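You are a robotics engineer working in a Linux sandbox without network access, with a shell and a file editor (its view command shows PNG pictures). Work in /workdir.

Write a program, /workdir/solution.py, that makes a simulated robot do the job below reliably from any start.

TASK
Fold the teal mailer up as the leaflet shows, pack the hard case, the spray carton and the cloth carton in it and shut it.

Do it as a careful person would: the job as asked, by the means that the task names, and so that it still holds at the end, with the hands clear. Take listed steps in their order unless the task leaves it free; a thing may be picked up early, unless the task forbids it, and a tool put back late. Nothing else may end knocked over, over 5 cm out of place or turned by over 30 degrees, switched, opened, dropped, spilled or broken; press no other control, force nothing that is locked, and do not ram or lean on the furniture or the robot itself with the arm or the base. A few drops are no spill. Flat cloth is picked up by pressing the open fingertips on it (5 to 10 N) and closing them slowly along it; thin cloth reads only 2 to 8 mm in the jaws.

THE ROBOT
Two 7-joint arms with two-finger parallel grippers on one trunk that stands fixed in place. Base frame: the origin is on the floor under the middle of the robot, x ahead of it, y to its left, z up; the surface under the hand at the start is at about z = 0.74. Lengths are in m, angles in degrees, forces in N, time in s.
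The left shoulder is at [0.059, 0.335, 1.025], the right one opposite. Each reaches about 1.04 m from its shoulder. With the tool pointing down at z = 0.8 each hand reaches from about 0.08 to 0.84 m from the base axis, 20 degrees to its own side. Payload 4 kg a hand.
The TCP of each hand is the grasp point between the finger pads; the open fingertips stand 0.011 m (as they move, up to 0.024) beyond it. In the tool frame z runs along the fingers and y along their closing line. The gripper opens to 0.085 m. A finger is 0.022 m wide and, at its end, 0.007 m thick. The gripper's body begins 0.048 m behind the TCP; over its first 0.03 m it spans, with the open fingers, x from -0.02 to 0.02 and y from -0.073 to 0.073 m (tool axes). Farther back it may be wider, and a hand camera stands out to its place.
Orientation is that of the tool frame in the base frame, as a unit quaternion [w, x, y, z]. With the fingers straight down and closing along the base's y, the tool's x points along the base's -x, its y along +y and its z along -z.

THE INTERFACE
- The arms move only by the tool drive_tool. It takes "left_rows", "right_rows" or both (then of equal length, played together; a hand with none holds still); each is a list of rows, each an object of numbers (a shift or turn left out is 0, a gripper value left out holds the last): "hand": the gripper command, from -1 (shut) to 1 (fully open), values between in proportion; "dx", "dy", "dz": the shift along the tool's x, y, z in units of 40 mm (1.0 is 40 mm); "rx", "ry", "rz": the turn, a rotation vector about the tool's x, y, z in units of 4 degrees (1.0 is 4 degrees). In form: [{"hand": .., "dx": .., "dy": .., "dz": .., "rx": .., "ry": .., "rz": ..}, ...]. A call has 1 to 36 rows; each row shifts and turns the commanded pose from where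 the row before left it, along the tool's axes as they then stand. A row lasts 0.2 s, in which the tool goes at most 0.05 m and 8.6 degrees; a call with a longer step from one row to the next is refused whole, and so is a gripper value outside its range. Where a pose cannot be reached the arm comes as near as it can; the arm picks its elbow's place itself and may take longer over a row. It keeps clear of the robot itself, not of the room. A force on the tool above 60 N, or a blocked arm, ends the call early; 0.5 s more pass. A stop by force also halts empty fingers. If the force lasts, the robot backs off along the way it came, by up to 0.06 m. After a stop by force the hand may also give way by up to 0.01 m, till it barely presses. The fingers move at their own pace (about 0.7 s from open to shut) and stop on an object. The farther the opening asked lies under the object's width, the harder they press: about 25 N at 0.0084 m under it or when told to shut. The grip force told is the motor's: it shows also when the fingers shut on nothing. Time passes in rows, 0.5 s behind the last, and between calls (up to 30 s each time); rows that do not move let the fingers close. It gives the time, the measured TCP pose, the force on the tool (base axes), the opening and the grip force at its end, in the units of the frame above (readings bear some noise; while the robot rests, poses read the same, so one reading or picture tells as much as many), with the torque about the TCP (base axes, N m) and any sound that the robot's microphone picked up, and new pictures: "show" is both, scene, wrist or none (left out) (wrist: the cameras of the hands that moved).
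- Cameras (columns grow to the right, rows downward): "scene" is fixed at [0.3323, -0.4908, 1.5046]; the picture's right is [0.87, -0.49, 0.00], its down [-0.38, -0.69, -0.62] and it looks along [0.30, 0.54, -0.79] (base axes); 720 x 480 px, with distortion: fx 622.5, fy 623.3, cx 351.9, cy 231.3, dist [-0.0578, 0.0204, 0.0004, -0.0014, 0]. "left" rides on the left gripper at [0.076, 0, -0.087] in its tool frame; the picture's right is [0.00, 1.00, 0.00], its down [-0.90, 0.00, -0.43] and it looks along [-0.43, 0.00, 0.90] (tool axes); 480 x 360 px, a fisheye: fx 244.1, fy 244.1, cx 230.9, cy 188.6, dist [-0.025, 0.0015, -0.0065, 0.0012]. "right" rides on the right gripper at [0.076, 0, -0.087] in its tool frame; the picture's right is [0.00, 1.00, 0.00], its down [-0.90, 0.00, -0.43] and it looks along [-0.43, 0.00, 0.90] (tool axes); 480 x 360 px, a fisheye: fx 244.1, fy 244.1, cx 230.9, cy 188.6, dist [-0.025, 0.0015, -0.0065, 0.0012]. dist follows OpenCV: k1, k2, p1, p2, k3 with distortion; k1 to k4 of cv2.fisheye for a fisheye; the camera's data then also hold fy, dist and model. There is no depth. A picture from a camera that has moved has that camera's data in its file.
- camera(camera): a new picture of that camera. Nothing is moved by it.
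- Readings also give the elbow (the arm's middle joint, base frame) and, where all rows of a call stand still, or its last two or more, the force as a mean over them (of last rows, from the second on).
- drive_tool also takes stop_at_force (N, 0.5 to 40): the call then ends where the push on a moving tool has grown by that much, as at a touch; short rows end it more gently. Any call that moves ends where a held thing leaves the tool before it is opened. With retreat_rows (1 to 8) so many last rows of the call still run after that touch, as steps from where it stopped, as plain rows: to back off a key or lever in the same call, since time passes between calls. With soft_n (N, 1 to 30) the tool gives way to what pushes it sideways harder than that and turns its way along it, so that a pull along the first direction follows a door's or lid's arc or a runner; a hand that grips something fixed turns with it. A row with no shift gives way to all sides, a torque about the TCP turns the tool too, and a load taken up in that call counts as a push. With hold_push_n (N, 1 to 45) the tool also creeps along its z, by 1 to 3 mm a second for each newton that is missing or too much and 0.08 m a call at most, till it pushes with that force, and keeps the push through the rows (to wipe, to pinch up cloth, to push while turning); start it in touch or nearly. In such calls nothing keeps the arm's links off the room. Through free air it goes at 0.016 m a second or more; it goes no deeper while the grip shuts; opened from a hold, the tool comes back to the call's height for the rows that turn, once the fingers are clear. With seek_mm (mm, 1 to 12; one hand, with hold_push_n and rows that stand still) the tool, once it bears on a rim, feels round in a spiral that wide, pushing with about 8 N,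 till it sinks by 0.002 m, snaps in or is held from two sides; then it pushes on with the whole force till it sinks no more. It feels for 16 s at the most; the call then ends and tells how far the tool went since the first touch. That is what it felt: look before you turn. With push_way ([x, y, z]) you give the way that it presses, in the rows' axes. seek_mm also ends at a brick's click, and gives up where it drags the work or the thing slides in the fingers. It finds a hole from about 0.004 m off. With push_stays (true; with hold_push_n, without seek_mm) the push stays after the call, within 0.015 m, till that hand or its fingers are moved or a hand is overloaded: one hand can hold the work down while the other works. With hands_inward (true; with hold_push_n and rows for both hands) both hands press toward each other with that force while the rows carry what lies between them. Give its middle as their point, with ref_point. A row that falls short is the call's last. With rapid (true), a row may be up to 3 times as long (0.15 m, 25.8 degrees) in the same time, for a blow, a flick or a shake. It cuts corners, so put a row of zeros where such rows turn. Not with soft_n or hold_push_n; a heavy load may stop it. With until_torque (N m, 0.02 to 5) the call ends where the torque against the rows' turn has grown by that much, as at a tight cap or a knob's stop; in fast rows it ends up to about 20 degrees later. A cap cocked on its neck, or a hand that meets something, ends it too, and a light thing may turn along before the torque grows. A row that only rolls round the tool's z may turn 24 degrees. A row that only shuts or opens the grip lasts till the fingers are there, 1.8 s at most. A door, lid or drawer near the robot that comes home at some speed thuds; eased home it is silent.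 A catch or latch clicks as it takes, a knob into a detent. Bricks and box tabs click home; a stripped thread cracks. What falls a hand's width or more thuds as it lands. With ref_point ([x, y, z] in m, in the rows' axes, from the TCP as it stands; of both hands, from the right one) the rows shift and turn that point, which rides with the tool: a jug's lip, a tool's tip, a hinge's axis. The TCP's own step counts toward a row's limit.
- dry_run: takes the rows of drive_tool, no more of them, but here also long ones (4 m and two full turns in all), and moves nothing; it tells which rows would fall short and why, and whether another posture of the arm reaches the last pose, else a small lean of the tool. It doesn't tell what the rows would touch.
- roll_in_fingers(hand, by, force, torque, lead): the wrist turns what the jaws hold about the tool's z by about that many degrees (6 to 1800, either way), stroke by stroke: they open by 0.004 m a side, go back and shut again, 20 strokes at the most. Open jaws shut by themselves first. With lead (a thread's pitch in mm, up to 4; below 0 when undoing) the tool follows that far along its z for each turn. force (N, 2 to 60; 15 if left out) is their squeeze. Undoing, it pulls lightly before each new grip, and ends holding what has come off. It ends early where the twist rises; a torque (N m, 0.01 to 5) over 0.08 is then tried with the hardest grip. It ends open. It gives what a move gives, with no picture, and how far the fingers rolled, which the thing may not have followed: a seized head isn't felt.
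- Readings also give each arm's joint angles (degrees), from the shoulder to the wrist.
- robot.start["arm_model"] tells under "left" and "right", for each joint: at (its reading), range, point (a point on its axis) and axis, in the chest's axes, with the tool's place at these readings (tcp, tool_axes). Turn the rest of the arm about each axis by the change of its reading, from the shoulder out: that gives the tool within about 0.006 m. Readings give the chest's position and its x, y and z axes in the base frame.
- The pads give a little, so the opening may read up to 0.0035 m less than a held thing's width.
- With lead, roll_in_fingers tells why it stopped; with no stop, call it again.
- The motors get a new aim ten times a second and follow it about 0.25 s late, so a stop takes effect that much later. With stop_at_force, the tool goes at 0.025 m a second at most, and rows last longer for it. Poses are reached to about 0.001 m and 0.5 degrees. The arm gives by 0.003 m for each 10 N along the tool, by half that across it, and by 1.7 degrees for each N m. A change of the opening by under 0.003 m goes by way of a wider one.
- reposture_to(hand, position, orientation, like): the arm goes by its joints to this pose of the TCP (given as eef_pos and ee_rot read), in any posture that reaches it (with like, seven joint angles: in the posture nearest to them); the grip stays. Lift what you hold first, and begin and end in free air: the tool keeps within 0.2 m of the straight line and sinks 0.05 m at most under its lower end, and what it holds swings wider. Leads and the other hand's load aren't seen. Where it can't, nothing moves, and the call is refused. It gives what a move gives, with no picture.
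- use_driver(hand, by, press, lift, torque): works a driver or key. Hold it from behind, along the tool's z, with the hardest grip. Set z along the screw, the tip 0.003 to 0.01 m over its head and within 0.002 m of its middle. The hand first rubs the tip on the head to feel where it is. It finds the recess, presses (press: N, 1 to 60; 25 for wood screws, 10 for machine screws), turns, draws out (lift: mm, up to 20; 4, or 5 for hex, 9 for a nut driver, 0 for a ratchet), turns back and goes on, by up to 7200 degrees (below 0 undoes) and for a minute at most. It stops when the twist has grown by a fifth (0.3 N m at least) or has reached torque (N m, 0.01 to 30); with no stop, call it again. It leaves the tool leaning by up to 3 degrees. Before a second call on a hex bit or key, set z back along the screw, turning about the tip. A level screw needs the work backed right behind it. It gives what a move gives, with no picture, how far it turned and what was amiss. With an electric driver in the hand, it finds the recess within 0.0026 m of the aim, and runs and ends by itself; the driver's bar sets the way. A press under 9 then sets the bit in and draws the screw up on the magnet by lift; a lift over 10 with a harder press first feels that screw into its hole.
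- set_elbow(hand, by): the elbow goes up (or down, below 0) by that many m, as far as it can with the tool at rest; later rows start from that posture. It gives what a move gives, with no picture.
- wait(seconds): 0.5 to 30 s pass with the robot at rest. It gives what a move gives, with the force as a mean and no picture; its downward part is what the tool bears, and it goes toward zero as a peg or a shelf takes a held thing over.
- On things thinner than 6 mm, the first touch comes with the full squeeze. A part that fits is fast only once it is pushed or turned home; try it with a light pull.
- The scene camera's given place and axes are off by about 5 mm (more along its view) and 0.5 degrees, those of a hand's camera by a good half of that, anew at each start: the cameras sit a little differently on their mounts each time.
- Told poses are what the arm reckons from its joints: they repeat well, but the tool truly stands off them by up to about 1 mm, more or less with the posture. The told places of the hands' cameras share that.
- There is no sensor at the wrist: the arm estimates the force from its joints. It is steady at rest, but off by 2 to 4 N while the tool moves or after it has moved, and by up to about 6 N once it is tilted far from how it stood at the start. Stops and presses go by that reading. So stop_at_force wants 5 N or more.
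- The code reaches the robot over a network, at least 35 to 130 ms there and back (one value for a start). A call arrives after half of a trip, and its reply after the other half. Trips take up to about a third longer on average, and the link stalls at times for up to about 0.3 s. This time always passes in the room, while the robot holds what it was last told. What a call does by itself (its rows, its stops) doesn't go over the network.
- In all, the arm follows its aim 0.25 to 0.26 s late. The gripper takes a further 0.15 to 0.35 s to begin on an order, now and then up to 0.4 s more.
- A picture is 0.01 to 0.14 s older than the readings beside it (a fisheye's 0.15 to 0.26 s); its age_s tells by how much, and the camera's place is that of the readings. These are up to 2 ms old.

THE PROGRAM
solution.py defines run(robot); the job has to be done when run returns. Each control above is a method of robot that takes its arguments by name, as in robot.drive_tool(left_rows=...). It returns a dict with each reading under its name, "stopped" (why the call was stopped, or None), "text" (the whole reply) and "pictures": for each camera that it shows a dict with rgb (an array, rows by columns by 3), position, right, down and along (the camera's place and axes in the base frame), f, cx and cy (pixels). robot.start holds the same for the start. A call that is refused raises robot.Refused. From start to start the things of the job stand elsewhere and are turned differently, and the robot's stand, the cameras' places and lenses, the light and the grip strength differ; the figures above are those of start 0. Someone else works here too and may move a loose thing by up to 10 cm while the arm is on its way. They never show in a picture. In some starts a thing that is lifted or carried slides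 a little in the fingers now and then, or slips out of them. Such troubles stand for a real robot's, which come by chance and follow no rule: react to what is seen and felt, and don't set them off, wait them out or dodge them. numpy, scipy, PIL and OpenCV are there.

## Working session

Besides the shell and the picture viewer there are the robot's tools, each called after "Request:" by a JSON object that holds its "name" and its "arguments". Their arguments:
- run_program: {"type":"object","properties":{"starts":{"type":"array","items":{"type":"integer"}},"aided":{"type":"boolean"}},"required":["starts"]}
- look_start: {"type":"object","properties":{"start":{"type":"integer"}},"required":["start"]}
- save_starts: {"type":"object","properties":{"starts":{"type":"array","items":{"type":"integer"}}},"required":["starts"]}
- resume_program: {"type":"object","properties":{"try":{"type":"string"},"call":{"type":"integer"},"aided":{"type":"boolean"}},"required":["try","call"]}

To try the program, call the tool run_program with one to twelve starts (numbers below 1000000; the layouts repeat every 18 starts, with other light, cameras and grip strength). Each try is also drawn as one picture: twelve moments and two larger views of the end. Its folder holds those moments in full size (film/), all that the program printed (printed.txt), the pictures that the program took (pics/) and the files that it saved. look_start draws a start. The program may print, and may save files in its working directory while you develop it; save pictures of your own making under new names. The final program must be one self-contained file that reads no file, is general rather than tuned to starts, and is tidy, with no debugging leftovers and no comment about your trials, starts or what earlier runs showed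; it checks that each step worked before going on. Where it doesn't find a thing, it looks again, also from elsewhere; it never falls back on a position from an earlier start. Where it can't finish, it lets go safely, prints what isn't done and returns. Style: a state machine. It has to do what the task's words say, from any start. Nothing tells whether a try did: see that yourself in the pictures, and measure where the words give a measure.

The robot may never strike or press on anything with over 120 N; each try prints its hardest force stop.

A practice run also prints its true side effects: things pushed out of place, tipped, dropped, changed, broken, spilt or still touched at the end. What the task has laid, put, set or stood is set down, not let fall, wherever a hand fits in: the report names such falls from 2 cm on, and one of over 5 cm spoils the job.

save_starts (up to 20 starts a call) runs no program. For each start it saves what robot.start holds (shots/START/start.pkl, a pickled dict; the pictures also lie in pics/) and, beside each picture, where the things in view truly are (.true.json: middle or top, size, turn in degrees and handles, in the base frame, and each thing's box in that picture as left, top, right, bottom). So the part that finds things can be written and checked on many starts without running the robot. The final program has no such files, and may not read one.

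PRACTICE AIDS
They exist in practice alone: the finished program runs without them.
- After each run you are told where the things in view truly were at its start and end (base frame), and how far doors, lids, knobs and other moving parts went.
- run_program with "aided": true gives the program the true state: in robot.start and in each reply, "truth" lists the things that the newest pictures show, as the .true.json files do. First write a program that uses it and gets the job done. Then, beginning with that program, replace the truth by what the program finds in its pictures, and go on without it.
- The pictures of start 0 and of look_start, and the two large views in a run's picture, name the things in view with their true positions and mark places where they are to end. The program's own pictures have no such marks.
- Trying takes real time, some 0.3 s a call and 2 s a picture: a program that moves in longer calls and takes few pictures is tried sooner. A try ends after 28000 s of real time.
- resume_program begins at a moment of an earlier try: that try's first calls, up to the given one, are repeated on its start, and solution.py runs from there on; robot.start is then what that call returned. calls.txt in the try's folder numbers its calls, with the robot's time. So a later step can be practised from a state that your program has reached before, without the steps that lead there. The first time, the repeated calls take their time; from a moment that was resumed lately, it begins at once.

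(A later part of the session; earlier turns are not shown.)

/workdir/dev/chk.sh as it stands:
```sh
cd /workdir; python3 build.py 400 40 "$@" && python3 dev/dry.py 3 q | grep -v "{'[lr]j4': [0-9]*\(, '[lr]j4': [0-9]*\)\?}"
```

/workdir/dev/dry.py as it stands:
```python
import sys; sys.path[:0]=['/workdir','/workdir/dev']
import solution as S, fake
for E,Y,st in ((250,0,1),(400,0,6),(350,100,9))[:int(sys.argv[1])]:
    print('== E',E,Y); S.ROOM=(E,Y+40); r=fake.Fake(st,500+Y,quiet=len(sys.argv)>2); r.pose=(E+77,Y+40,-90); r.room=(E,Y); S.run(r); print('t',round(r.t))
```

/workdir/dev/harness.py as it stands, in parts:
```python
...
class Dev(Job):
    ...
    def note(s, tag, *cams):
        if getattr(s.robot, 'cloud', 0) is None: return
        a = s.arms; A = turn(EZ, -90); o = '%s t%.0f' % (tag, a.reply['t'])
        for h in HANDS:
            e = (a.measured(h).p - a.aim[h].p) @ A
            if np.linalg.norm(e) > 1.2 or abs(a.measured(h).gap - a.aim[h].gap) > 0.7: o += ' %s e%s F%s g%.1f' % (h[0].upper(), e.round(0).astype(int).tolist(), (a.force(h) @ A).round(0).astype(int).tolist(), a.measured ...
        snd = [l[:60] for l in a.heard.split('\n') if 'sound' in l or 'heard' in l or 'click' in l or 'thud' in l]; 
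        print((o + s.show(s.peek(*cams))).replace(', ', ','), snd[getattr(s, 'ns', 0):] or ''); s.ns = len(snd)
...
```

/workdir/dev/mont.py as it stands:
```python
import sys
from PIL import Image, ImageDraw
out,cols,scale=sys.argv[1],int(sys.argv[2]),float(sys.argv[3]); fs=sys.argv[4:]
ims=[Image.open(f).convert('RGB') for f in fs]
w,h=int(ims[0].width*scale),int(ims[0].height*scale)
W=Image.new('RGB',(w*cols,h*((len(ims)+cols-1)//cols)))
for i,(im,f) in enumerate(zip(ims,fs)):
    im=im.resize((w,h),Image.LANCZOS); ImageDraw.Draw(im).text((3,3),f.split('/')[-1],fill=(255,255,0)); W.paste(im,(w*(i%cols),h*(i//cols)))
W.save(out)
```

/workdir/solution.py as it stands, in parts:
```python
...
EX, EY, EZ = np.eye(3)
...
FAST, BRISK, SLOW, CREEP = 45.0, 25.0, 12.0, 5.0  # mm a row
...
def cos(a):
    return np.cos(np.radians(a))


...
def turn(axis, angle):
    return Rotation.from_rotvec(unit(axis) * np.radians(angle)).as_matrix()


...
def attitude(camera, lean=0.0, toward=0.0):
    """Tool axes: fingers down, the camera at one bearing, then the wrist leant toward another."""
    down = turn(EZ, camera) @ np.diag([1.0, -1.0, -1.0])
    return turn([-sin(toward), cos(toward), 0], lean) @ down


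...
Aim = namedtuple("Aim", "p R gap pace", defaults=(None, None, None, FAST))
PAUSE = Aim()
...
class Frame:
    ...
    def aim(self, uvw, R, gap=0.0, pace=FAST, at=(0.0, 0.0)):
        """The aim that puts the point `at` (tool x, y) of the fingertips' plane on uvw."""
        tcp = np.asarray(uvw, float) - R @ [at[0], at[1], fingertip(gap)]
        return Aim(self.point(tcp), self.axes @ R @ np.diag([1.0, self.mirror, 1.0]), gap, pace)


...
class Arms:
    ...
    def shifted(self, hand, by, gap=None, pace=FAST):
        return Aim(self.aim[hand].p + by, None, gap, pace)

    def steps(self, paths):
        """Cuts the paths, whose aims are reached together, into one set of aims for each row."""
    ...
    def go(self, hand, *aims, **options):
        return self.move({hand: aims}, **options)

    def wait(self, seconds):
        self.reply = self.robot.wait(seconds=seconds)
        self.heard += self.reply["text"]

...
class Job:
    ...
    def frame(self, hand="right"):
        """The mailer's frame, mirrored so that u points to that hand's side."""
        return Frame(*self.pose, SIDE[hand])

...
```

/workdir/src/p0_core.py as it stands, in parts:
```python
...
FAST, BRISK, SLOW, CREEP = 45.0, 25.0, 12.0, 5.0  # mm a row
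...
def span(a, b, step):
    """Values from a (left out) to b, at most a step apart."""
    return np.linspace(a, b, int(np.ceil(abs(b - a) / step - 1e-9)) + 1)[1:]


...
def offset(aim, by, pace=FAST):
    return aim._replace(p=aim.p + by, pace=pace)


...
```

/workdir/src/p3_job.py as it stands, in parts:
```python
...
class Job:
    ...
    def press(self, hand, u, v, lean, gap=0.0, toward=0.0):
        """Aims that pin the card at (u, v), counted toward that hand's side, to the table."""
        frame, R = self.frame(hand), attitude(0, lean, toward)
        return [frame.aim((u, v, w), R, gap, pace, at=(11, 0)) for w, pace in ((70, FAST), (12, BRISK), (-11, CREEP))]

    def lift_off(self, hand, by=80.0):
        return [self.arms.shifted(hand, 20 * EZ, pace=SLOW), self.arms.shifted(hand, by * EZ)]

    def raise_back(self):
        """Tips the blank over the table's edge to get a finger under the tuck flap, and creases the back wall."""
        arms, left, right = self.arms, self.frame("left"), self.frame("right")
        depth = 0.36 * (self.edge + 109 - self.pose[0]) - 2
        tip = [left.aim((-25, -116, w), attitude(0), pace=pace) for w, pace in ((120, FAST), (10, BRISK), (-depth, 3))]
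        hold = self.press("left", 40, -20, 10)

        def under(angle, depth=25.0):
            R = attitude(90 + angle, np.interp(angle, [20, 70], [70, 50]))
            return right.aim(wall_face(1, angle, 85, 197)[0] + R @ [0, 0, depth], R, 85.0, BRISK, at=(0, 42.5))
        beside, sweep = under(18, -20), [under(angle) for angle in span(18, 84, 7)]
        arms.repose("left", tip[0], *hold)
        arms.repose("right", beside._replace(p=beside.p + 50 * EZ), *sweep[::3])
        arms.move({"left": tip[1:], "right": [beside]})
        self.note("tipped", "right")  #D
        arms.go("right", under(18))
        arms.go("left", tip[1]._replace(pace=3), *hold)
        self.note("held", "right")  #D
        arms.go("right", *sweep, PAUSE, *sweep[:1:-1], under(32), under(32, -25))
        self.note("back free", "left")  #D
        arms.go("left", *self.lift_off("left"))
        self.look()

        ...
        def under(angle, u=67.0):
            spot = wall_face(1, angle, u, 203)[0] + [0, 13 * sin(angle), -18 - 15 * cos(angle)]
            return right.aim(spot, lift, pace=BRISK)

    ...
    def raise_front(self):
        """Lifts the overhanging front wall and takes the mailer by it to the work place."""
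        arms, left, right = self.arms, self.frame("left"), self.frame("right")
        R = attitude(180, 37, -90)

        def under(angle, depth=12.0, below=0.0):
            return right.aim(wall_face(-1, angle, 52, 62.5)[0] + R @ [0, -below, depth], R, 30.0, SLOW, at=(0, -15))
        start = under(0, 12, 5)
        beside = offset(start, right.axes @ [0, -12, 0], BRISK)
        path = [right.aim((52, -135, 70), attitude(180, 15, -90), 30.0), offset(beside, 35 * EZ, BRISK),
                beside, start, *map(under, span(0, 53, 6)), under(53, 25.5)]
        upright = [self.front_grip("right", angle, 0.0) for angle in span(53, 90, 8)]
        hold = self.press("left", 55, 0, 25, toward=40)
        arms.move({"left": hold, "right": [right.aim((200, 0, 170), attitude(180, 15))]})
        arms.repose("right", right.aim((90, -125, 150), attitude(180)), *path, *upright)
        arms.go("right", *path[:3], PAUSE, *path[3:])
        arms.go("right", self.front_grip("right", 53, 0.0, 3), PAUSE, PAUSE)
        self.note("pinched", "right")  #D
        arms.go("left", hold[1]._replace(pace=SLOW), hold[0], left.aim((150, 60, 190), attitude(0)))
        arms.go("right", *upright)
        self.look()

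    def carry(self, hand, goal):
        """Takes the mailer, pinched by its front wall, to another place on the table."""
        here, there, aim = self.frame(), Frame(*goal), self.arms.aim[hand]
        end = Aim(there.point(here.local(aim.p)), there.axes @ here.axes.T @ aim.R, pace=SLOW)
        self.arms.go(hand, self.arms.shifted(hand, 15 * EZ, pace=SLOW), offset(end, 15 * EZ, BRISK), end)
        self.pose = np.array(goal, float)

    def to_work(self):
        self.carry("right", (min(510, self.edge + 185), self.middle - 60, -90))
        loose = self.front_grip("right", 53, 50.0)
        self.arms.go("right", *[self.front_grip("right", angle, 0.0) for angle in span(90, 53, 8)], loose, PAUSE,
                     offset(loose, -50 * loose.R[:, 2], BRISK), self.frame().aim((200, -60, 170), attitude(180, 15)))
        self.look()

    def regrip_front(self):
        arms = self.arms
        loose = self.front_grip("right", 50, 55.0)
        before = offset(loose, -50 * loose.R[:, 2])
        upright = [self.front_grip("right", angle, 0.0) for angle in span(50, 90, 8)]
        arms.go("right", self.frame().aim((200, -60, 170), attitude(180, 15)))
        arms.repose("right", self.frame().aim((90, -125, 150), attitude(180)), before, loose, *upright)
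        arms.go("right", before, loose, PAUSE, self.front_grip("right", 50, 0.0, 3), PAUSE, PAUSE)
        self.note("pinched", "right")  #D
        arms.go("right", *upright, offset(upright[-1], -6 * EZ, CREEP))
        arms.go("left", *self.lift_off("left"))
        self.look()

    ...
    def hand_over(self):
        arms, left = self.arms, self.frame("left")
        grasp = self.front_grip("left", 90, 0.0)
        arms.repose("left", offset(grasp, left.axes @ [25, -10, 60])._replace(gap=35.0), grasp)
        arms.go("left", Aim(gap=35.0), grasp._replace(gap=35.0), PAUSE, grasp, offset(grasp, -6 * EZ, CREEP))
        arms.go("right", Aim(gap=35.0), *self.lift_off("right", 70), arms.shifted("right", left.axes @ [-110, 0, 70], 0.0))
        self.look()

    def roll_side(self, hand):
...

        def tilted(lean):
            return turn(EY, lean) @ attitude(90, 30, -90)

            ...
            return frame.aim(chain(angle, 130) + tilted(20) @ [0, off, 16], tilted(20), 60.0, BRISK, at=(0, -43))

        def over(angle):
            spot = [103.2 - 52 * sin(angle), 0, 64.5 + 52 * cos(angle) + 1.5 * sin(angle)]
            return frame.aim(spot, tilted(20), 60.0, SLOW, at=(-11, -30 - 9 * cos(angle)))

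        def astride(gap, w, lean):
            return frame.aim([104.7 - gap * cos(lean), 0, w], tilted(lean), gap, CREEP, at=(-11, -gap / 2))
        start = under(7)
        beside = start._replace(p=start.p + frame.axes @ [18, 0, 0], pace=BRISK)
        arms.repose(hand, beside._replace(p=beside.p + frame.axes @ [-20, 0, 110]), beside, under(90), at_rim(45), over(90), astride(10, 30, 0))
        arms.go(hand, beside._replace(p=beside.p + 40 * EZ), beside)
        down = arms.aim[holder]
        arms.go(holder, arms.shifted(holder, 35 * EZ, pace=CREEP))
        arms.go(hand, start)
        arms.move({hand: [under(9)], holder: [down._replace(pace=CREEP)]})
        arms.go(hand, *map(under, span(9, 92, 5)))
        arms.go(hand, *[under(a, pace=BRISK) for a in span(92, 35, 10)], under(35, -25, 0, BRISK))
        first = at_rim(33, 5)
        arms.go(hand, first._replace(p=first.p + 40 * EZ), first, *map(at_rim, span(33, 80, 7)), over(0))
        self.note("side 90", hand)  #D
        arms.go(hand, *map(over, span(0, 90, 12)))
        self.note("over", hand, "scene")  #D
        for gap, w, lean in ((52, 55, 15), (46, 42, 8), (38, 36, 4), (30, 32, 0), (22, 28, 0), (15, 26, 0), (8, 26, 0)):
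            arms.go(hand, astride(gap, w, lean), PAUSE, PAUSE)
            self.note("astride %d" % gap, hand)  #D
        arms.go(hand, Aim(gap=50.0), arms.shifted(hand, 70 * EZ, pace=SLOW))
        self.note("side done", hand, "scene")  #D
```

Request:
{"name": "resume_program", "arguments": {"try": "022_start6", "call": 24, "aided": true}}

```text
start 6: the program ran to its end; ended at 219 s after 76 calls; force stops 0; side effects: mo box front is still touched; picture: runs/030_start6/film.png
truly, at the start (base frame, m): teal mailer middle [0.55, -0.012, 0.741], turned -74.0 degrees; hard case middle [0.498, 0.383, 0.757], turned 43.0 degrees; teal mailer inside top [0.554, -0.01, 0.743], turned -74.0 degrees; spray carton middle [0.504, -0.275, 0.751], turned 76.0 degrees; cloth carton middle [0.727, -0.183, 0.749], turned -158.0 degrees; teal mailer left inner wall middle [0.492, 0.184, 0.741], turned to 0.0 degrees (shut 90.0, open 0.0); teal mailer left wall top middle [0.502, 0.151, 0.741], turned to 0.0 degrees (shut 90.0, open 0.0); teal mailer left back ear middle [0.598, 0.133, 0.741], turned to 0.0 degrees (shut 90.0, open 0.0); teal mailer left outer wall middle [0.512, 0.118, 0.741], turned to -0.0 degrees (shut 90.0, open 0.0); teal mailer left lid wing middle [0.685, 0.148, 0.741], turned to 0.0 degrees (shut 90.0, open 0.0); teal mailer right front ear middle [0.502, -0.156, 0.741], turned to -0.0 degrees (shut 90.0, open 0.0); teal mailer right wall top middle [0.598, -0.175, 0.741], turned to 0.0 degrees (shut 90.0, open 0.0); teal mailer right outer wall middle [0.588, -0.141, 0.741], turned to -0.0 degrees (shut 90.0, open 0.0); teal mailer right inner wall middle [0.608, -0.207, 0.741], turned to 0.0 degrees (shut 90.0, open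 0.0); teal mailer front wall middle [0.466, -0.036, 0.741], turned to 0.0 degrees (shut 90.0, open 0.0); teal mailer left front ear middle [0.431, 0.084, 0.741], turned to -0.0 degrees (shut 90.0, open 0.0)
truly, at the end (base frame, m): teal mailer middle [0.511, -0.027, 0.741], turned -92.0 degrees; hard case middle [0.498, 0.383, 0.757], turned 43.0 degrees; teal mailer inside top [0.515, -0.028, 0.743], turned -92.0 degrees; spray carton middle [0.508, -0.31, 0.751], turned 72.0 degrees; cloth carton middle [0.727, -0.183, 0.749], turned -158.0 degrees; teal mailer left inner wall middle [0.514, 0.088, 0.813], turned to 39.3 degrees (shut 90.0, open 0.0); teal mailer front wall middle [0.454, -0.026, 0.773], turned to 89.1 degrees (shut 90.0, open 0.0); teal mailer right front ear middle [0.45, -0.151, 0.772], turned to -0.9 degrees (shut 90.0, open 0.0); teal mailer left wall top middle [0.515, 0.115, 0.793], turned to 57.2 degrees (shut 90.0, open 0.0); teal mailer left front ear middle [0.482, 0.075, 0.772], turned to 86.2 degrees (shut 90.0, open 0.0); teal mailer left outer wall middle [0.515, 0.096, 0.766], turned to 50.3 degrees (shut 90.0, open 0.0); teal mailer right outer wall middle [0.507, -0.162, 0.742], turned to 0.0 degrees (shut 90.0, open 0.0); teal mailer left back ear middle [0.599, 0.095, 0.753], turned to -0.9 degrees (shut 90.0, open 0.0); teal mailer right wall top middle [0.506, -0.197, 0.742], turned to 0.0 degrees (shut 90.0, open 0.0); teal mailer back wall middle [0.597, -0.03, 0.754], turned to 23.4 degrees (shut 90.0, open 0.0); teal mailer right back ear middle [0.592, -0.155, 0.754], turned to 0.6 degrees (shut 90.0, open 0.0)
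truly, parts that move: teal mailer left inner wall turns from 90 (shut) to 0 (open) degrees: 0 at the start, 0 to 73.8 on the way, 39.3 at the end; teal mailer left wall top turns from 90 (shut) to 0 (open) degrees: 0 at the start, -0.3 to 99.1 on the way, 57.2 at the end; teal mailer left back ear turns from 90 (shut) to 0 (open) degrees: 0 at the start, -1.5 to 0.2 on the way, -0.9 at the end; teal mailer left outer wall turns from 90 (shut) to 0 (open) degrees: -0 at the start, -2 to 90.4 on the way, 50.3 at the end; teal mailer left lid wing turns from 90 (shut) to 0 (open) degrees: 0 at the start, 0 to 0 on the way, 0 at the end; teal mailer right front ear turns from 90 (shut) to 0 (open) degrees: -0 at the start, -1 to 0.2 on the way, -0.9 at the end; teal mailer right wall top turns from 90 (shut) to 0 (open) degrees: 0 at the start, 0 to 0.1 on the way, 0 at the end; teal mailer right outer wall turns from 90 (shut) to 0 (open) degrees: -0 at the start, -0 to 2.5 on the way, 0 at the end
look t53 M [478,41,741] -90 0 BW31 FW1 TF1
pinched t69 L e[1,2,14] F[-3,-2,26] g0.0 R e[0,2,1] F[-2,4,2] g3.6 M [482,39,741] -88 0 BW29 FW50 
look t74 M [481,39,745] -89 2 BW29 FW88 ROW2
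look t81 M [514,-27,761] -92 20 FW44
back deep t120 L e[0,1,13] F[-2,-4,26] g86.1 M [510,-27,742] -92 0 BW21 FW44 L-2 
look t128 M [510,-27,742] -92 0 BW21 FW44
pinched t140 L e[0,1,13] F[-1,-4,25] g86.1 R e[0,0,1] F[-3,0,-2] g2.7 M [510,-27,742] -92 0 FW50 
look t145 M [512,-27,742] -92 0 BW22 FW89
ear held t159 R e[-3,2,6] F[-4,-2,13] g2.7 M [512,-27,741] -92 0 BW22 FW89 LBE-2 
ear free t163 R e[-3,2,6] F[-4,-2,13] g2.7 M [512,-28,741] -92 0 BW22 FW89 LBE-2 
ear held t173 R e[-1,2,6] F[-4,0,13] g2.7 M [513,-29,741] -92 0 BW22 FW89 LBE-2 LFE149 
ear free t177 R e[-1,2,6] F[-4,0,13] g2.7 M [513,-29,741] -92 0 BW22 FW89 LBE-2 LFE86 
side 90 t203 R e[0,0,6] F[0,-1,15] g2.7 M [510,-30,741] -92 0 BW23 FW89 LFE89 LIW4 LOW85 LWT5 
over t205 R e[0,0,6] F[1,-2,15] g2.7 M [510,-30,741] -92 0 BW23 FW89 LFE90 LIW11 LOW90 LWT78 
astride 52 t207 R e[0,0,6] F[0,-2,14] g2.7 M [510,-30,741] -92 0 BW23 FW89 LFE89 LIW9 LOW89 LWT94 
astride 46 t208 R e[0,0,6] F[0,-2,14] g2.7 M [510,-30,741] -92 0 BW23 FW89 LFE89 LIW24 LOW88 LWT99 
astride 38 t210 L e[2,-1,0] F[2,-2,2] g38.9 R e[0,0,6] F[0,-2,14] g2.7 M [510,-30,741] -92 0 BW23 FW89 LFE89 LIW36 LOW88 LWT99 
astride 30 t211 R e[-1,0,6] F[0,-1,14] g2.7 M [511,-30,741] -92 0 BW23 FW89 LFE89 LIW50 LOW89 LWT98 
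astride 22 t213 L e[1,0,1] F[5,-3,3] g22.9 R e[-1,0,6] F[0,-1,14] g2.7 M [511,-30,741] -92 0 BW23 FW89 LFE89 LIW62 LOW89 LWT99 
astride 15 t214 L e[5,0,3] F[8,-2,6] g20.8 R e[-1,0,6] F[-2,-1,14] g2.7 M [511,-29,741] -92 0 BW23 FW89 LFE89 LIW65 LOW89 LWT96 
astride 8 t215 L e[6,0,4] F[8,-2,5] g19.1 R e[-3,1,6] F[-4,0,12] g2.7 M [511,-27,741] -92 0 BW23 FW89 LFE89 LIW74 LOW89 LWT90 
side done t218 R e[-3,1,6] F[-3,-1,13] g2.7 M [511,-27,741] -92 0 BW23 FW89 LFE86 LIW39 LOW50 LWT57
```

```bash
cd /workdir; ls runs/030_start6/film runs/030_start6/pics | tr '\n' ' '
```

```text
runs/030_start6/film: 00_53s.png 01_67s.png 02_81s.png 03_88s.png 04_106s.png 05_128s.png 06_143s.png 07_163s.png 08_184s.png 09_196s.png 10_218s.png 11_219s.png  runs/030_start6/pics: 035_right.json 035_right.png 036_left.json 036_left.png 037_right.json 037_right.png 044_right.json 044_right.png 048_left.json 048_left.png 049_right.json 049_right.png 053_left.json 053_left.png 054_right.json 054_right.png 067_left.json 067_left.png 071_left.json 071_left.png 072_right.json 072_right.png 077_right.json 077_right.png 081_left.json 081_left.png 082_right.json 082_right.png 087_left.json 087_left.png 090_left.json 090_left.png 094_left.json 094_left.png 096_left.json 096_left.png 107_left.json 107_left.png 109_left.json 109_left.png 110_scene.json 110_scene.png 112_left.json 112_left.png 114_left.json 114_left.png 116_left.json 116_left.png 118_left.json 118_left.png 120_left.json 120_left.png 122_left.json 122_left.png 124_left.json 124_left.png 127_left.json 127_left.png 128_scene.json 128_scene.png 
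```

View /workdir/runs/030_start6/film.png

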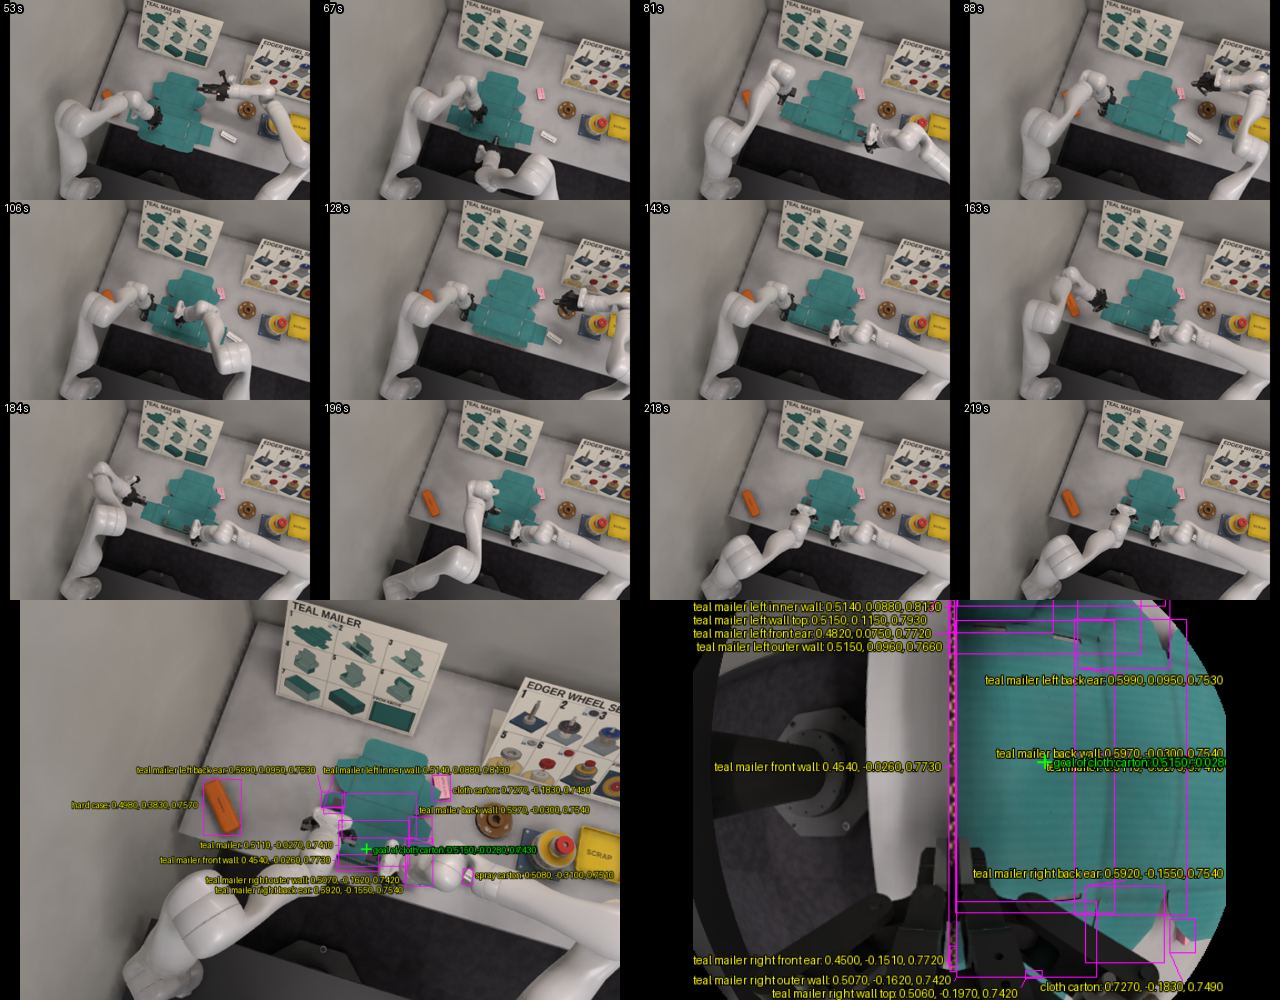

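```bash
cd /workdir/runs/030_start6/pics && python3 ../../../dev/mont.py /tmp/m.png 3 1.0 112_left.png 116_left.png 118_left.png 120_left.png 122_left.png 124_left.png; cat 124_left.json | head -50 | tr -d '\n '
```

```text
{"position":[0.5355,0.0703,0.9092],"right":[-0.0344,-0.9992,0.0229],"down":[-0.9964,0.0325,-0.0785],"along":[0.0777,-0.0255,-0.9967],"f":244.1,"cx":230.9,"cy":188.6,"fy":244.1,"dist":[-0.025,0.0015,-0.0065,0.0012],"model":"fisheye","age_s":0.159}
```

View /tmp/m.png

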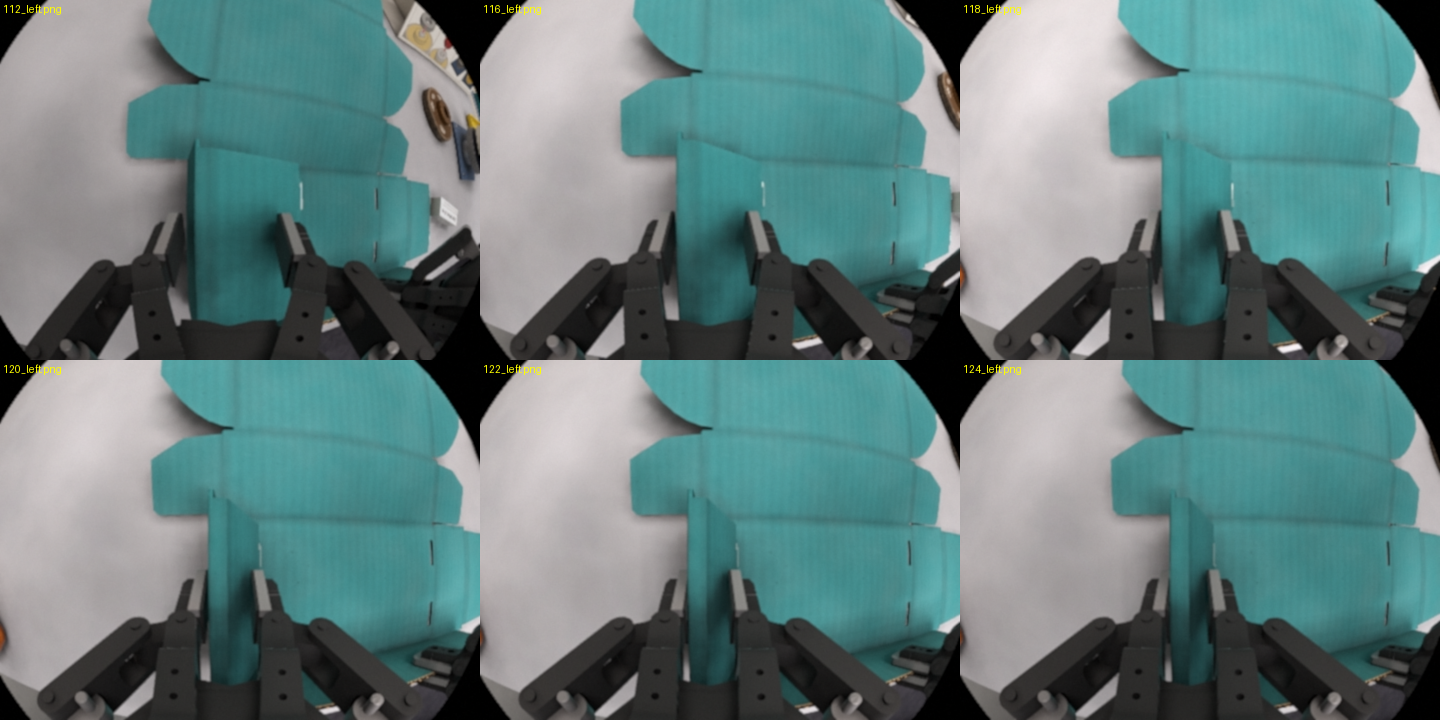

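```bash
cd /workdir && tail -22 runs/030_start6/calls.txt | tr '\n' ';'; cat > dev/x.py <<'E'
def xp(j):
    arms=j.arms; frame=j.frame('left'); hand='left'
    def tilted(lean,f): return turn(EY, lean) @ attitude(90, f, -90)
    def astride(gap, w, lean, f=20, v=0): return frame.aim([104.7 - gap * cos(lean), v, w], tilted(lean,f), gap, CREEP, at=(-11, -gap / 2))
    def n(t):
        j.note(t+' ff%.0f'%arms.reply['left_finger_force'],hand)
    arms.go(hand, astride(32,20,0), astride(32,8,0),PAUSE); n('deep')
    for g in (26,22,18,14):
        arms.go(hand, astride(g,8,0)._replace(gap=max(0,g-12)),PAUSE,PAUSE,PAUSE,PAUSE); n('g%d'%g)
    arms.go(hand, astride(10,8,0)._replace(gap=0),PAUSE,PAUSE); n('shut')
    arms.wait(4); n('waited')
    print(arms.heard[-1500:])
    arms.go(hand, Aim(gap=50.0), arms.shifted(hand, 70 * EZ, pace=SLOW)); n('free')
E
cat > build.py <<'E'
"""build.py E Y steps...  -> aided dev solution.py ('xp' runs dev/x.py)"""
import sys,glob
src=''.join(open(f).read() for f in sorted(glob.glob('/workdir/src/p*.py')))
x=open('/workdir/dev/x.py').read()+'Dev.xp=xp\n' if any(a.startswith('xp') for a in sys.argv[3:]) else ''
open('/workdir/solution.py','w').write(src+open('/workdir/dev/harness.py').read()+x+'ROOM=(%s,%s)\nSTEPS=%r\n'%(sys.argv[1],sys.argv[2],sys.argv[3:]))
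E
python3 build.py 400 40 look xp
```

```text
79 202.8 s drive_tool;80 202.9 s camera;81 205.2 s drive_tool;82 205.3 s camera;83 205.4 s camera;84 206.9 s drive_tool;85 207.0 s camera;86 208.4 s drive_tool;87 208.5 s camera;88 209.8 s drive_tool;89 209.9 s camera;90 211.1 s drive_tool;91 211.2 s camera;92 212.7 s drive_tool;93 212.8 s camera;94 214.0 s drive_tool;95 214.1 s camera;96 215.4 s drive_tool;97 215.5 s camera;98 218.3 s drive_tool;99 218.5 s camera;100 218.6 s camera;
```

Request:
{"name": "resume_program", "arguments": {"try": "030_start6", "call": 91, "aided": true}}

```text
start 6: the program ran to its end; ended at 232 s after 19 calls; force stops 0; side effects: mo box front is still touched; picture: runs/031_start6/film.png
truly, at the start (base frame, m): teal mailer middle [0.55, -0.012, 0.741], turned -74.0 degrees; hard case middle [0.498, 0.383, 0.757], turned 43.0 degrees; teal mailer inside top [0.554, -0.01, 0.743], turned -74.0 degrees; spray carton middle [0.504, -0.275, 0.751], turned 76.0 degrees; cloth carton middle [0.727, -0.183, 0.749], turned -158.0 degrees; teal mailer left inner wall middle [0.492, 0.184, 0.741], turned to 0.0 degrees (shut 90.0, open 0.0); teal mailer left wall top middle [0.502, 0.151, 0.741], turned to 0.0 degrees (shut 90.0, open 0.0); teal mailer left back ear middle [0.598, 0.133, 0.741], turned to 0.0 degrees (shut 90.0, open 0.0); teal mailer left outer wall middle [0.512, 0.118, 0.741], turned to -0.0 degrees (shut 90.0, open 0.0); teal mailer left lid wing middle [0.685, 0.148, 0.741], turned to 0.0 degrees (shut 90.0, open 0.0); teal mailer right front ear middle [0.502, -0.156, 0.741], turned to -0.0 degrees (shut 90.0, open 0.0); teal mailer right wall top middle [0.598, -0.175, 0.741], turned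 to 0.0 degrees (shut 90.0, open 0.0); teal mailer right outer wall middle [0.588, -0.141, 0.741], turned to -0.0 degrees (shut 90.0, open 0.0); teal mailer right inner wall middle [0.608, -0.207, 0.741], turned to 0.0 degrees (shut 90.0, open 0.0); teal mailer front wall middle [0.466, -0.036, 0.741], turned to 0.0 degrees (shut 90.0, open 0.0); teal mailer left front ear middle [0.431, 0.084, 0.741], turned to -0.0 degrees (shut 90.0, open 0.0)
truly, at the end (base frame, m): teal mailer middle [0.511, -0.03, 0.742], turned -92.0 degrees; hard case middle [0.498, 0.383, 0.757], turned 43.0 degrees; teal mailer inside top [0.515, -0.03, 0.743], turned -92.0 degrees; spray carton middle [0.508, -0.31, 0.751], turned 72.0 degrees; cloth carton middle [0.727, -0.183, 0.749], turned -158.0 degrees; teal mailer left wall top middle [0.515, 0.07, 0.805], turned to 81.4 degrees (shut 90.0, open 0.0); teal mailer front wall middle [0.454, -0.028, 0.773], turned to 88.7 degrees (shut 90.0, open 0.0); teal mailer left inner wall middle [0.515, 0.066, 0.775], turned to 97.9 degrees (shut 90.0, open 0.0); teal mailer left outer wall middle [0.515, 0.074, 0.773], turned to 89.6 degrees (shut 90.0, open 0.0); teal mailer right front ear middle [0.45, -0.153, 0.772], turned to -0.9 degrees (shut 90.0, open 0.0); teal mailer left front ear middle [0.483, 0.071, 0.773], turned to 89.5 degrees (shut 90.0, open 0.0); teal mailer right outer wall middle [0.507, -0.165, 0.742], turned to 0.1 degrees (shut 90.0, open 0.0); teal mailer left back ear middle [0.6, 0.092, 0.753], turned to -0.9 degrees (shut 90.0, open 0.0); teal mailer right wall top middle [0.506, -0.2, 0.742], turned to 0.0 degrees (shut 90.0, open 0.0); teal mailer back wall middle [0.597, -0.033, 0.754], turned to 23.5 degrees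 (shut 90.0, open 0.0); teal mailer right back ear middle [0.591, -0.158, 0.754], turned to 0.6 degrees (shut 90.0, open 0.0)
truly, parts that move: teal mailer left inner wall turns from 90 (shut) to 0 (open) degrees: 0 at the start, 0 to 99.2 on the way, 97.9 at the end; teal mailer left wall top turns from 90 (shut) to 0 (open) degrees: 0 at the start, -0.3 to 99.1 on the way, 81.4 at the end; teal mailer left back ear turns from 90 (shut) to 0 (open) degrees: 0 at the start, -1.5 to 0.2 on the way, -0.9 at the end; teal mailer left outer wall turns from 90 (shut) to 0 (open) degrees: -0 at the start, -2 to 90.4 on the way, 89.6 at the end; teal mailer left lid wing turns from 90 (shut) to 0 (open) degrees: 0 at the start, 0 to 0 on the way, 0 at the end; teal mailer right front ear turns from 90 (shut) to 0 (open) degrees: -0 at the start, -1 to 0.2 on the way, -0.9 at the end; teal mailer right wall top turns from 90 (shut) to 0 (open) degrees: 0 at the start, 0 to 0.1 on the way, 0 at the end; teal mailer right outer wall turns from 90 (shut) to 0 (open) degrees: -0 at the start, -0 to 2.5 on the way, 0.1 at the end
look t211 M [511,-30,741] -92 0 BW23 FW89 LFE89 LIW50 LOW89 LWT98
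deep ff3 t214 L e[-1,0,-1] F[-1,-1,0] g30.9 M [511,-30,741] -92 0 BW23 FW89 LFE90 LIW65 LOW90 LWT96 
g26 ff12 t216 L e[-3,1,1] F[-3,-1,2] g18.5 M [511,-30,741] -92 0 BW24 FW89 LFE90 LIW99 LOW90 LWT73 
g22 ff2 t219 L e[-4,1,0] F[-5,0,2] g10.5 R e[1,0,0] F[1,0,1] g2.7 M [511,-31,742] -92 0 BW24 FW89 LFE90 LIW99 LOW90 LWT80 ['heard: click, click']
g18 ff14 t221 L e[-2,1,0] F[-4,0,0] g9.2 M [511,-31,742] -92 0 BW24 FW89 LFE90 LIW99 LOW90 LWT81 
g14 ff25 t223 L e[-1,0,0] F[-4,0,0] g9.2 M [511,-30,742] -92 0 BW24 FW89 LFE90 LIW99 LOW90 LWT81 
shut ff26 t224 L e[0,0,0] F[-1,0,-1] g9.2 M [511,-30,742] -92 0 BW24 FW89 LFE90 LIW99 LOW90 LWT81 
waited ff25 t229 L e[0,0,0] F[0,0,-1] g9.2 M [511,-30,742] -92 0 BW24 FW89 LFE90 LIW99 LOW90 LWT81 
 [-0.09, -0.29, 0.26]
left_gripper_width: 0.0092
left_finger_force: 25.5
left_joint angles: [30.4, 42.2, -8.5, 108.7, -125.1, -20.7, 95.5]
left_elbow: [0.306, 0.1919, 1.3371]
right_eef_pos: [0.4516, -0.0837, 0.8015]
right_ee_rot: [-0.108, 0.709, 0.687, 0.118]
right_ft_force: [-0.7, 1.3, 1.5]
right_mean force: [-0.64, 0.87, 1.25]
right_ft_torque: [-0.4, 0.03, -0.07]
right_gripper_width: 0.0027
right_finger_force: 29.3
right_joint angles: [-16.7, 55.4, -61.8, 110.8, 56.4, 37.5, 15.6]
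right_elbow: [0.3859, -0.4372, 1.2681]
left joints allow a turn about the tool's z of: [90.0, -310.0]
chest position: [0.0001, 0.0001, 1.0249]
chest axes: [[1.0, 0.0, 0.0], [0.0, 1.0, 0.0], [0.0, 0.0, 1.0]]t: 228.7
left_eef_pos: [0.5165, 0.0693, 0.7748]
left_ee_rot: [0.004, 0.984, -0.016, 0.175]
left_ft_force: [-0.5, 0.4, -1.0]
left_mean force: [-0.34, 0.45, -1.07]
left_ft_torque: [-0.09, -0.28, 0.23]
left_gripper_width: 0.0092
left_finger_force: 25.4
left_joint angles: [30.4, 42.2, -8.5, 108.7, -125.1, -20.6, 95.4]
left_elbow: [0.306, 0.1919, 1.3371]
right_eef_pos: [0.4517, -0.0838, 0.8015]
right_ee_rot: [-0.108, 0.709, 0.687, 0.118]
right_ft_force: [-0.5, 2.1, 1.3]
right_mean force: [-0.59, 1.89, 1.41]
right_ft_torque: [-0.44, 0.03, 0.01]
right_gripper_width: 0.0032
right_finger_force: 28.9
right_joint angles: [-16.7, 55.4, -61.8, 110.8, 56.4, 37.5, 15.6]
right_elbow: [0.3859, -0.4372, 1.2681]
chest position: [0.0001, 0.0001, 1.0249]
chest axes: [[1.0, 0.0, 0.0], [0.0, 1.0, 0.0], [0.0, 0.0, 1.0]]
free ff0 t232 M [511,-30,742] -92 0 BW24 FW89 LFE90 LIW98 LOW90 LWT81
```

```bash
cd /workdir && python3 - <<'E'
s=open('src/p3_job.py').read()
s=s.replace('''for angle in span(90, 53, 8)], loose, PAUSE,
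''','''for angle in span(90, 53, 8)], Aim(gap=50.0),
''')
s=s.replace('''[under(angle) for angle in span(18, 84, 7)]''','''[under(angle) for angle in span(18, 95, 7)]''')
s=s.replace('''hold = self.press("left", 40, -20, 10)''','''hold = self.press("left", 40, -28, 10)''')
s=s.replace('''*sweep, PAUSE, *sweep[:1:-1], under(32), under(32, -25))''','''*sweep, *[PAUSE] * 8, *sweep[:2:-1], under(38), under(38, -25))''')
a=s.index('        def astride('); b=s.index('        start = under(7)')
s=s[:a]+'''        def astride(gap, w, lean=0):
            R = tilted(lean, np.interp(w, [8, 36], [20, 30]))
            v = np.interp(w, [8, 36], [-12, 0])
            return frame.aim([104.7 - gap * cos(lean), v, w], R, gap, CREEP, at=(-11, -gap / 2))
'''+s[b:]
s=s.replace('''        def tilted(lean):
            return turn(EY, lean) @ attitude(90, 30, -90)''','''        def tilted(lean, forward=30):
            return turn(EY, lean) @ attitude(90, forward, -90)''')
a=s.index('        for gap, w, lean in'); 
s=s[:a]+'''        arms.go(hand, astride(52, 55, 15), astride(46, 42, 8), astride(38, 36, 4), astride(32, 22), astride(32, 8))
        self.note("astride", hand)  #D
        arms.go(hand, astride(20, 8), astride(10, 8)._replace(gap=0.0), *[PAUSE] * 4)
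        self.note("squeezed", hand)  #D
        arms.go(hand, Aim(gap=32.0), astride(32, 36)._replace(pace=SLOW), astride(32, 85)._replace(pace=BRISK), Aim(gap=0.0))
        arms.go(hand, frame.aim((94, 0, 72), tilted(0), pace=BRISK, at=(-11, 0)), frame.aim((94, 0, 58), tilted(0), pace=CREEP, at=(-11, 0)), PAUSE)  #D
        self.note("top pressed", hand)  #D
        arms.go(hand, *self.lift_off(hand, 40), frame.aim((190, -20, 110), tilted(0, 10)))
        self.note("side done", hand, "scene")  #D
'''
s=s.replace('''        arms.go("right", *upright, offset(upright[-1], -6 * EZ, CREEP))
        arms.go("left", *self.lift_off("left"))
''','''        arms.go("right", *upright)
        arms.go("left", *self.lift_off("left"))
        if self.pose[0] < 495:
            self.carry("right", (510, self.middle - 60, -90))
        arms.go("right", arms.shifted("right", -6 * EZ, pace=CREEP))
''')
s=s.replace('''offset(grasp, left.axes @ [25, -10, 60])''','''offset(grasp, left.axes @ [45, -10, 60])''')
open('src/p3_job.py','w').write(s)
E
sh dev/chk.sh unfurl raise_back raise_front to_work set_back regrip_front 'fold_ears("left")' 'roll_side("left")' hand_over 'fold_ears("right")' 'roll_side("right")'; python3 build.py 400 40 look raise_back raise_front to_work set_back regrip_front 'fold_ears("left")' 'roll_side("left")' hand_over 'fold_ears("right")' 'roll_side("right")'
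```

```text
== E 250 0
 13 t 49.4 raise_front      L435  r    l sw 14 j7 -91 r sw -2 j7 -71 {'rmast': 11}
 21 t 69.8 set_back         L403  lr   l sw  7 j7 -96 r sw  2 j7 117 {'leaf': 18}
 50 t183.6 roll_side        L546  l    l sw -1 j7  82 r sw 52 j7  15 {'hh': 16}
 51 t185.2 roll_side        L547  l    l sw -6 j7  73 r sw 52 j7  15 {'hh': 21}
 52 t187.0 roll_side        L549  l    l sw 13 j7 132 r sw 52 j7  15 {'hh': 21}
 54 t195.0 hand_over        L498  l    l sw  2 j7 -89 r sw 52 j7  15 {'hh': 24}
t 264
== E 400 0
 49 t179.6 roll_side        L546  l    l sw -1 j7  82 r sw 46 j7  20 {'hh': 16}
 50 t181.2 roll_side        L547  l    l sw -6 j7  73 r sw 46 j7  20 {'hh': 21}
 51 t183.0 roll_side        L549  l    l sw 13 j7 132 r sw 46 j7  20 {'hh': 21}
 53 t191.0 hand_over        L498  l    l sw  2 j7 -89 r sw 46 j7  20 {'hh': 24}
t 260
== E 350 100
 49 t180.0 roll_side        L546  l    l sw-13 j7 105 r sw 53 j7   7 {'hh': 16}
 50 t181.6 roll_side        L547  l    l sw-18 j7 105 r sw 53 j7   7 {'hh': 21}
 51 t183.4 roll_side        L549  l    l sw 12 j7 149 r sw 53 j7   7 {'hh': 21}
 53 t191.4 hand_over        L498  l    l sw  2 j7 -74 r sw 53 j7   7 {'hh': 24}
 73 t260.4 roll_side        L549  r    l sw  2 j7 -74 r sw  1 j7 142 {'rj5': 4}
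t 260
```

Request:
{"name": "resume_program", "arguments": {"try": "021_start6", "call": 10, "aided": true}}

```text
start 6: the program ran to its end; ended at 320 s after 120 calls; force stops 0; side effects: mo box front is still touched; picture: runs/032_start6/film.png
truly, at the start (base frame, m): teal mailer middle [0.55, -0.012, 0.741], turned -74.0 degrees; hard case middle [0.498, 0.383, 0.757], turned 43.0 degrees; teal mailer inside top [0.554, -0.01, 0.743], turned -74.0 degrees; spray carton middle [0.504, -0.275, 0.751], turned 76.0 degrees; cloth carton middle [0.727, -0.183, 0.749], turned -158.0 degrees; teal mailer left inner wall middle [0.492, 0.184, 0.741], turned to 0.0 degrees (shut 90.0, open 0.0); teal mailer left wall top middle [0.502, 0.151, 0.741], turned to 0.0 degrees (shut 90.0, open 0.0); teal mailer left back ear middle [0.598, 0.133, 0.741], turned to 0.0 degrees (shut 90.0, open 0.0); teal mailer left outer wall middle [0.512, 0.118, 0.741], turned to -0.0 degrees (shut 90.0, open 0.0); teal mailer left lid wing middle [0.685, 0.148, 0.741], turned to 0.0 degrees (shut 90.0, open 0.0); teal mailer right front ear middle [0.502, -0.156, 0.741], turned to -0.0 degrees (shut 90.0, open 0.0); teal mailer right wall top middle [0.598, -0.175, 0.741], turned to 0.0 degrees (shut 90.0, open 0.0); teal mailer right outer wall middle [0.588, -0.141, 0.741], turned to -0.0 degrees (shut 90.0, open 0.0); teal mailer right inner wall middle [0.608, -0.207, 0.741], turned to 0.0 degrees (shut 90.0, open 0.0); teal mailer front wall middle [0.466, -0.036, 0.741], turned to 0.0 degrees (shut 90.0, open 0.0); teal mailer left front ear middle [0.431, 0.084, 0.741], turned to -0.0 degrees (shut 90.0, open 0.0)
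truly, at the end (base frame, m): teal mailer middle [0.518, -0.03, 0.742], turned -91.0 degrees; hard case middle [0.498, 0.383, 0.757], turned 43.0 degrees; teal mailer inside top [0.522, -0.03, 0.743], turned -91.0 degrees; spray carton middle [0.51, -0.309, 0.751], turned 75.0 degrees; cloth carton middle [0.727, -0.183, 0.749], turned -158.0 degrees; teal mailer left front ear middle [0.488, 0.073, 0.772], turned to 86.5 degrees (shut 90.0, open 0.0); teal mailer front wall middle [0.461, -0.028, 0.773], turned to 89.2 degrees (shut 90.0, open 0.0); teal mailer left inner wall middle [0.52, 0.087, 0.811], turned to 59.6 degrees (shut 90.0, open 0.0); teal mailer left outer wall middle [0.52, 0.094, 0.766], turned to 49.8 degrees (shut 90.0, open 0.0); teal mailer left wall top middle [0.521, 0.114, 0.793], turned to 41.9 degrees (shut 90.0, open 0.0); teal mailer left back ear middle [0.551, 0.071, 0.771], turned to 87.9 degrees (shut 90.0, open 0.0); teal mailer right lid wing middle [0.569, -0.146, 0.86], turned to 0.5 degrees (shut 90.0, open 0.0); teal mailer back wall middle [0.573, -0.031, 0.773], turned to 91.3 degrees (shut 90.0, open 0.0); teal mailer right front ear middle [0.484, -0.129, 0.772], turned to 89.4 degrees (shut 90.0, open 0.0); teal mailer right inner wall middle [0.513, -0.234, 0.743], turned to 0.9 degrees (shut 90.0, open 0.0); teal mailer left lid wing middle [0.573, 0.085, 0.86], turned to 4.2 degrees (shut 90.0, open 0.0)
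truly, parts that move: teal mailer left inner wall turns from 90 (shut) to 0 (open) degrees: 0 at the start, -0.3 to 110.9 on the way, 59.6 at the end; teal mailer left wall top turns from 90 (shut) to 0 (open) degrees: 0 at the start, -0.5 to 82.1 on the way, 41.9 at the end; teal mailer left back ear turns from 90 (shut) to 0 (open) degrees: 0 at the start, -77 to 152.5 on the way, 87.9 at the end; teal mailer left outer wall turns from 90 (shut) to 0 (open) degrees: -0 at the start, -10.5 to 90.4 on the way, 49.8 at the end; teal mailer left lid wing turns from 90 (shut) to 0 (open) degrees: 0 at the start, 0 to 4.9 on the way, 4.2 at the end; teal mailer right front ear turns from 90 (shut) to 0 (open) degrees: -0 at the start, -1.5 to 153.9 on the way, 89.4 at the end; teal mailer right wall top turns from 90 (shut) to 0 (open) degrees: 0 at the start, -0.8 to 2.6 on the way, 0.8 at the end; teal mailer right outer wall turns from 90 (shut) to 0 (open) degrees: -0 at the start, -0.3 to 4.2 on the way, 0 at the end
-1,-2,23] g86.1 R e[0,0,0] F[-1,-1,-1] g3.2 M [514,-26,742] -91 0 BW100 FW50 LBE-44 L2 RFE-1 
look t147 M [516,-26,742] -91 0 FW90 LBE-44 L2 RFE-2
ear held t161 R e[0,1,5] F[0,-1,12] g2.7 M [515,-29,741] -91 0 BW84 FW90 LBE152 LWT1 RFE-2 
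ear free t166 R e[-1,1,5] F[0,-1,12] g2.7 M [515,-29,741] -91 0 BW84 FW90 LBE88 LWT1 RFE-2 
ear held t176 R e[0,2,5] F[-1,0,12] g3.2 M [517,-29,741] -92 0 BW85 FW90 LBE95 LFE150 LWT1 RFE-2 
ear free t180 R e[0,2,5] F[-1,0,12] g3.2 M [517,-29,741] -92 0 BW85 FW90 LFE87 LWT1 RFE-1 
side 90 t205 R e[0,0,5] F[2,-1,13] g2.7 M [515,-30,741] -91 0 BW82 FW90 LBE88 LFE89 LIW4 LLW5 LOW84 LWT5 RFE-1 
over t208 R e[0,0,5] F[2,-1,12] g2.7 M [515,-30,741] -91 0 BW82 FW90 LBE90 LFE90 LIW19 LLW5 LOW90 LWT71 RFE-1 
astride t211 R e[0,0,5] F[1,-1,12] g2.7 M [515,-30,741] -91 0 BW83 FW89 LBE90 LFE90 LIW80 LLW5 LOW90 LWT82 RFE-1 
squeezed t213 L e[2,-1,0] F[6,-1,0] g9.2 R e[-2,1,5] F[-1,0,11] g2.7 M [515,-28,742] -91 0 BW83 FW89 LBE90 LFE90 LIW111 LLW5 LOW90 LWT69 RFE-1 
top pressed t218 L e[3,0,9] F[0,-4,16] g0.0 R e[-2,1,5] F[-2,1,11] g2.7 M [515,-28,741] -91 0 BW84 FW89 LBE95 LFE87 LIW73 LLW5 LOW41 LWT50 RFE-1 
side done t220 R e[-2,1,5] F[-2,0,11] g2.7 M [515,-28,741] -91 0 BW84 FW89 LBE88 LFE87 LIW60 LLW5 LOW42 LWT43 RFE-1 
look t241 M [515,-28,741] -91 0 BW85 FW90 LBE88 LFE87 LIW60 LOW50 LWT42 RFE-1
ear held t259 L e[1,0,6] F[-1,-3,12] g2.7 M [517,-28,741] -91 0 BW84 FW90 LFE87 LIW60 LOW50 LWT42 RBE152 RFE-1 
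ear free t263 L e[1,0,6] F[0,-2,11] g2.7 R e[1,1,0] F[-3,0,1] g0.0 M [517,-28,741] -91 0 BW84 FW90 LBE88 LFE87 LIW60 LOW50 LWT42 RFE-1 
ear held t274 L e[0,1,5] F[0,-2,10] g2.7 M [517,-28,741] -91 0 BW86 FW90 LBE88 LFE87 LIW60 LOW50 LWT42 RBE89 RFE153 
ear free t277 L e[0,1,5] F[-1,-3,12] g2.7 M [517,-28,741] -91 0 BW86 FW90 LBE88 LFE87 LIW60 LOW50 LWT42 
side 90 t302 L e[2,1,5] F[0,-2,8] g3.2 M [517,-30,742] -91 0 FW89 LBE88 LFE87 LIW60 LOW50 LWT42 RBE79 RFE89 
over t305 L e[2,1,4] F[1,-1,7] g2.7 M [517,-30,742] -91 0 FW89 LBE88 LFE87 LIW60 LOW50 LWT42 RBE79 RFE89 
astride t309 L e[2,1,4] F[0,-1,8] g2.7 M [518,-29,741] -91 0 BW91 FW89 LBE88 LFE87 LIW60 LOW50 LWT42 RBE88 RFE89 
squeezed t312 L e[1,1,4] F[-1,-1,10] g3.2 R e[0,0,-1] F[-1,2,0] g3.2 M [518,-28,741] -91 0 FW89 LBE88 LFE87 LIW60 LOW50 LWT42 RBE91 RFE91 
top pressed t317 L e[2,1,4] F[0,0,7] g3.2 M [518,-29,741] -91 0 FW89 LBE88 LFE86 LIW60 LOW50 LWT42 RBE88 
side done t319 L e[2,1,4] F[1,0,7] g3.2 M [518,-30,742] -91 0 BW91 FW89 LBE88 LFE86 LIW60 LLW4 LOW50 LWT42 RFE89
```

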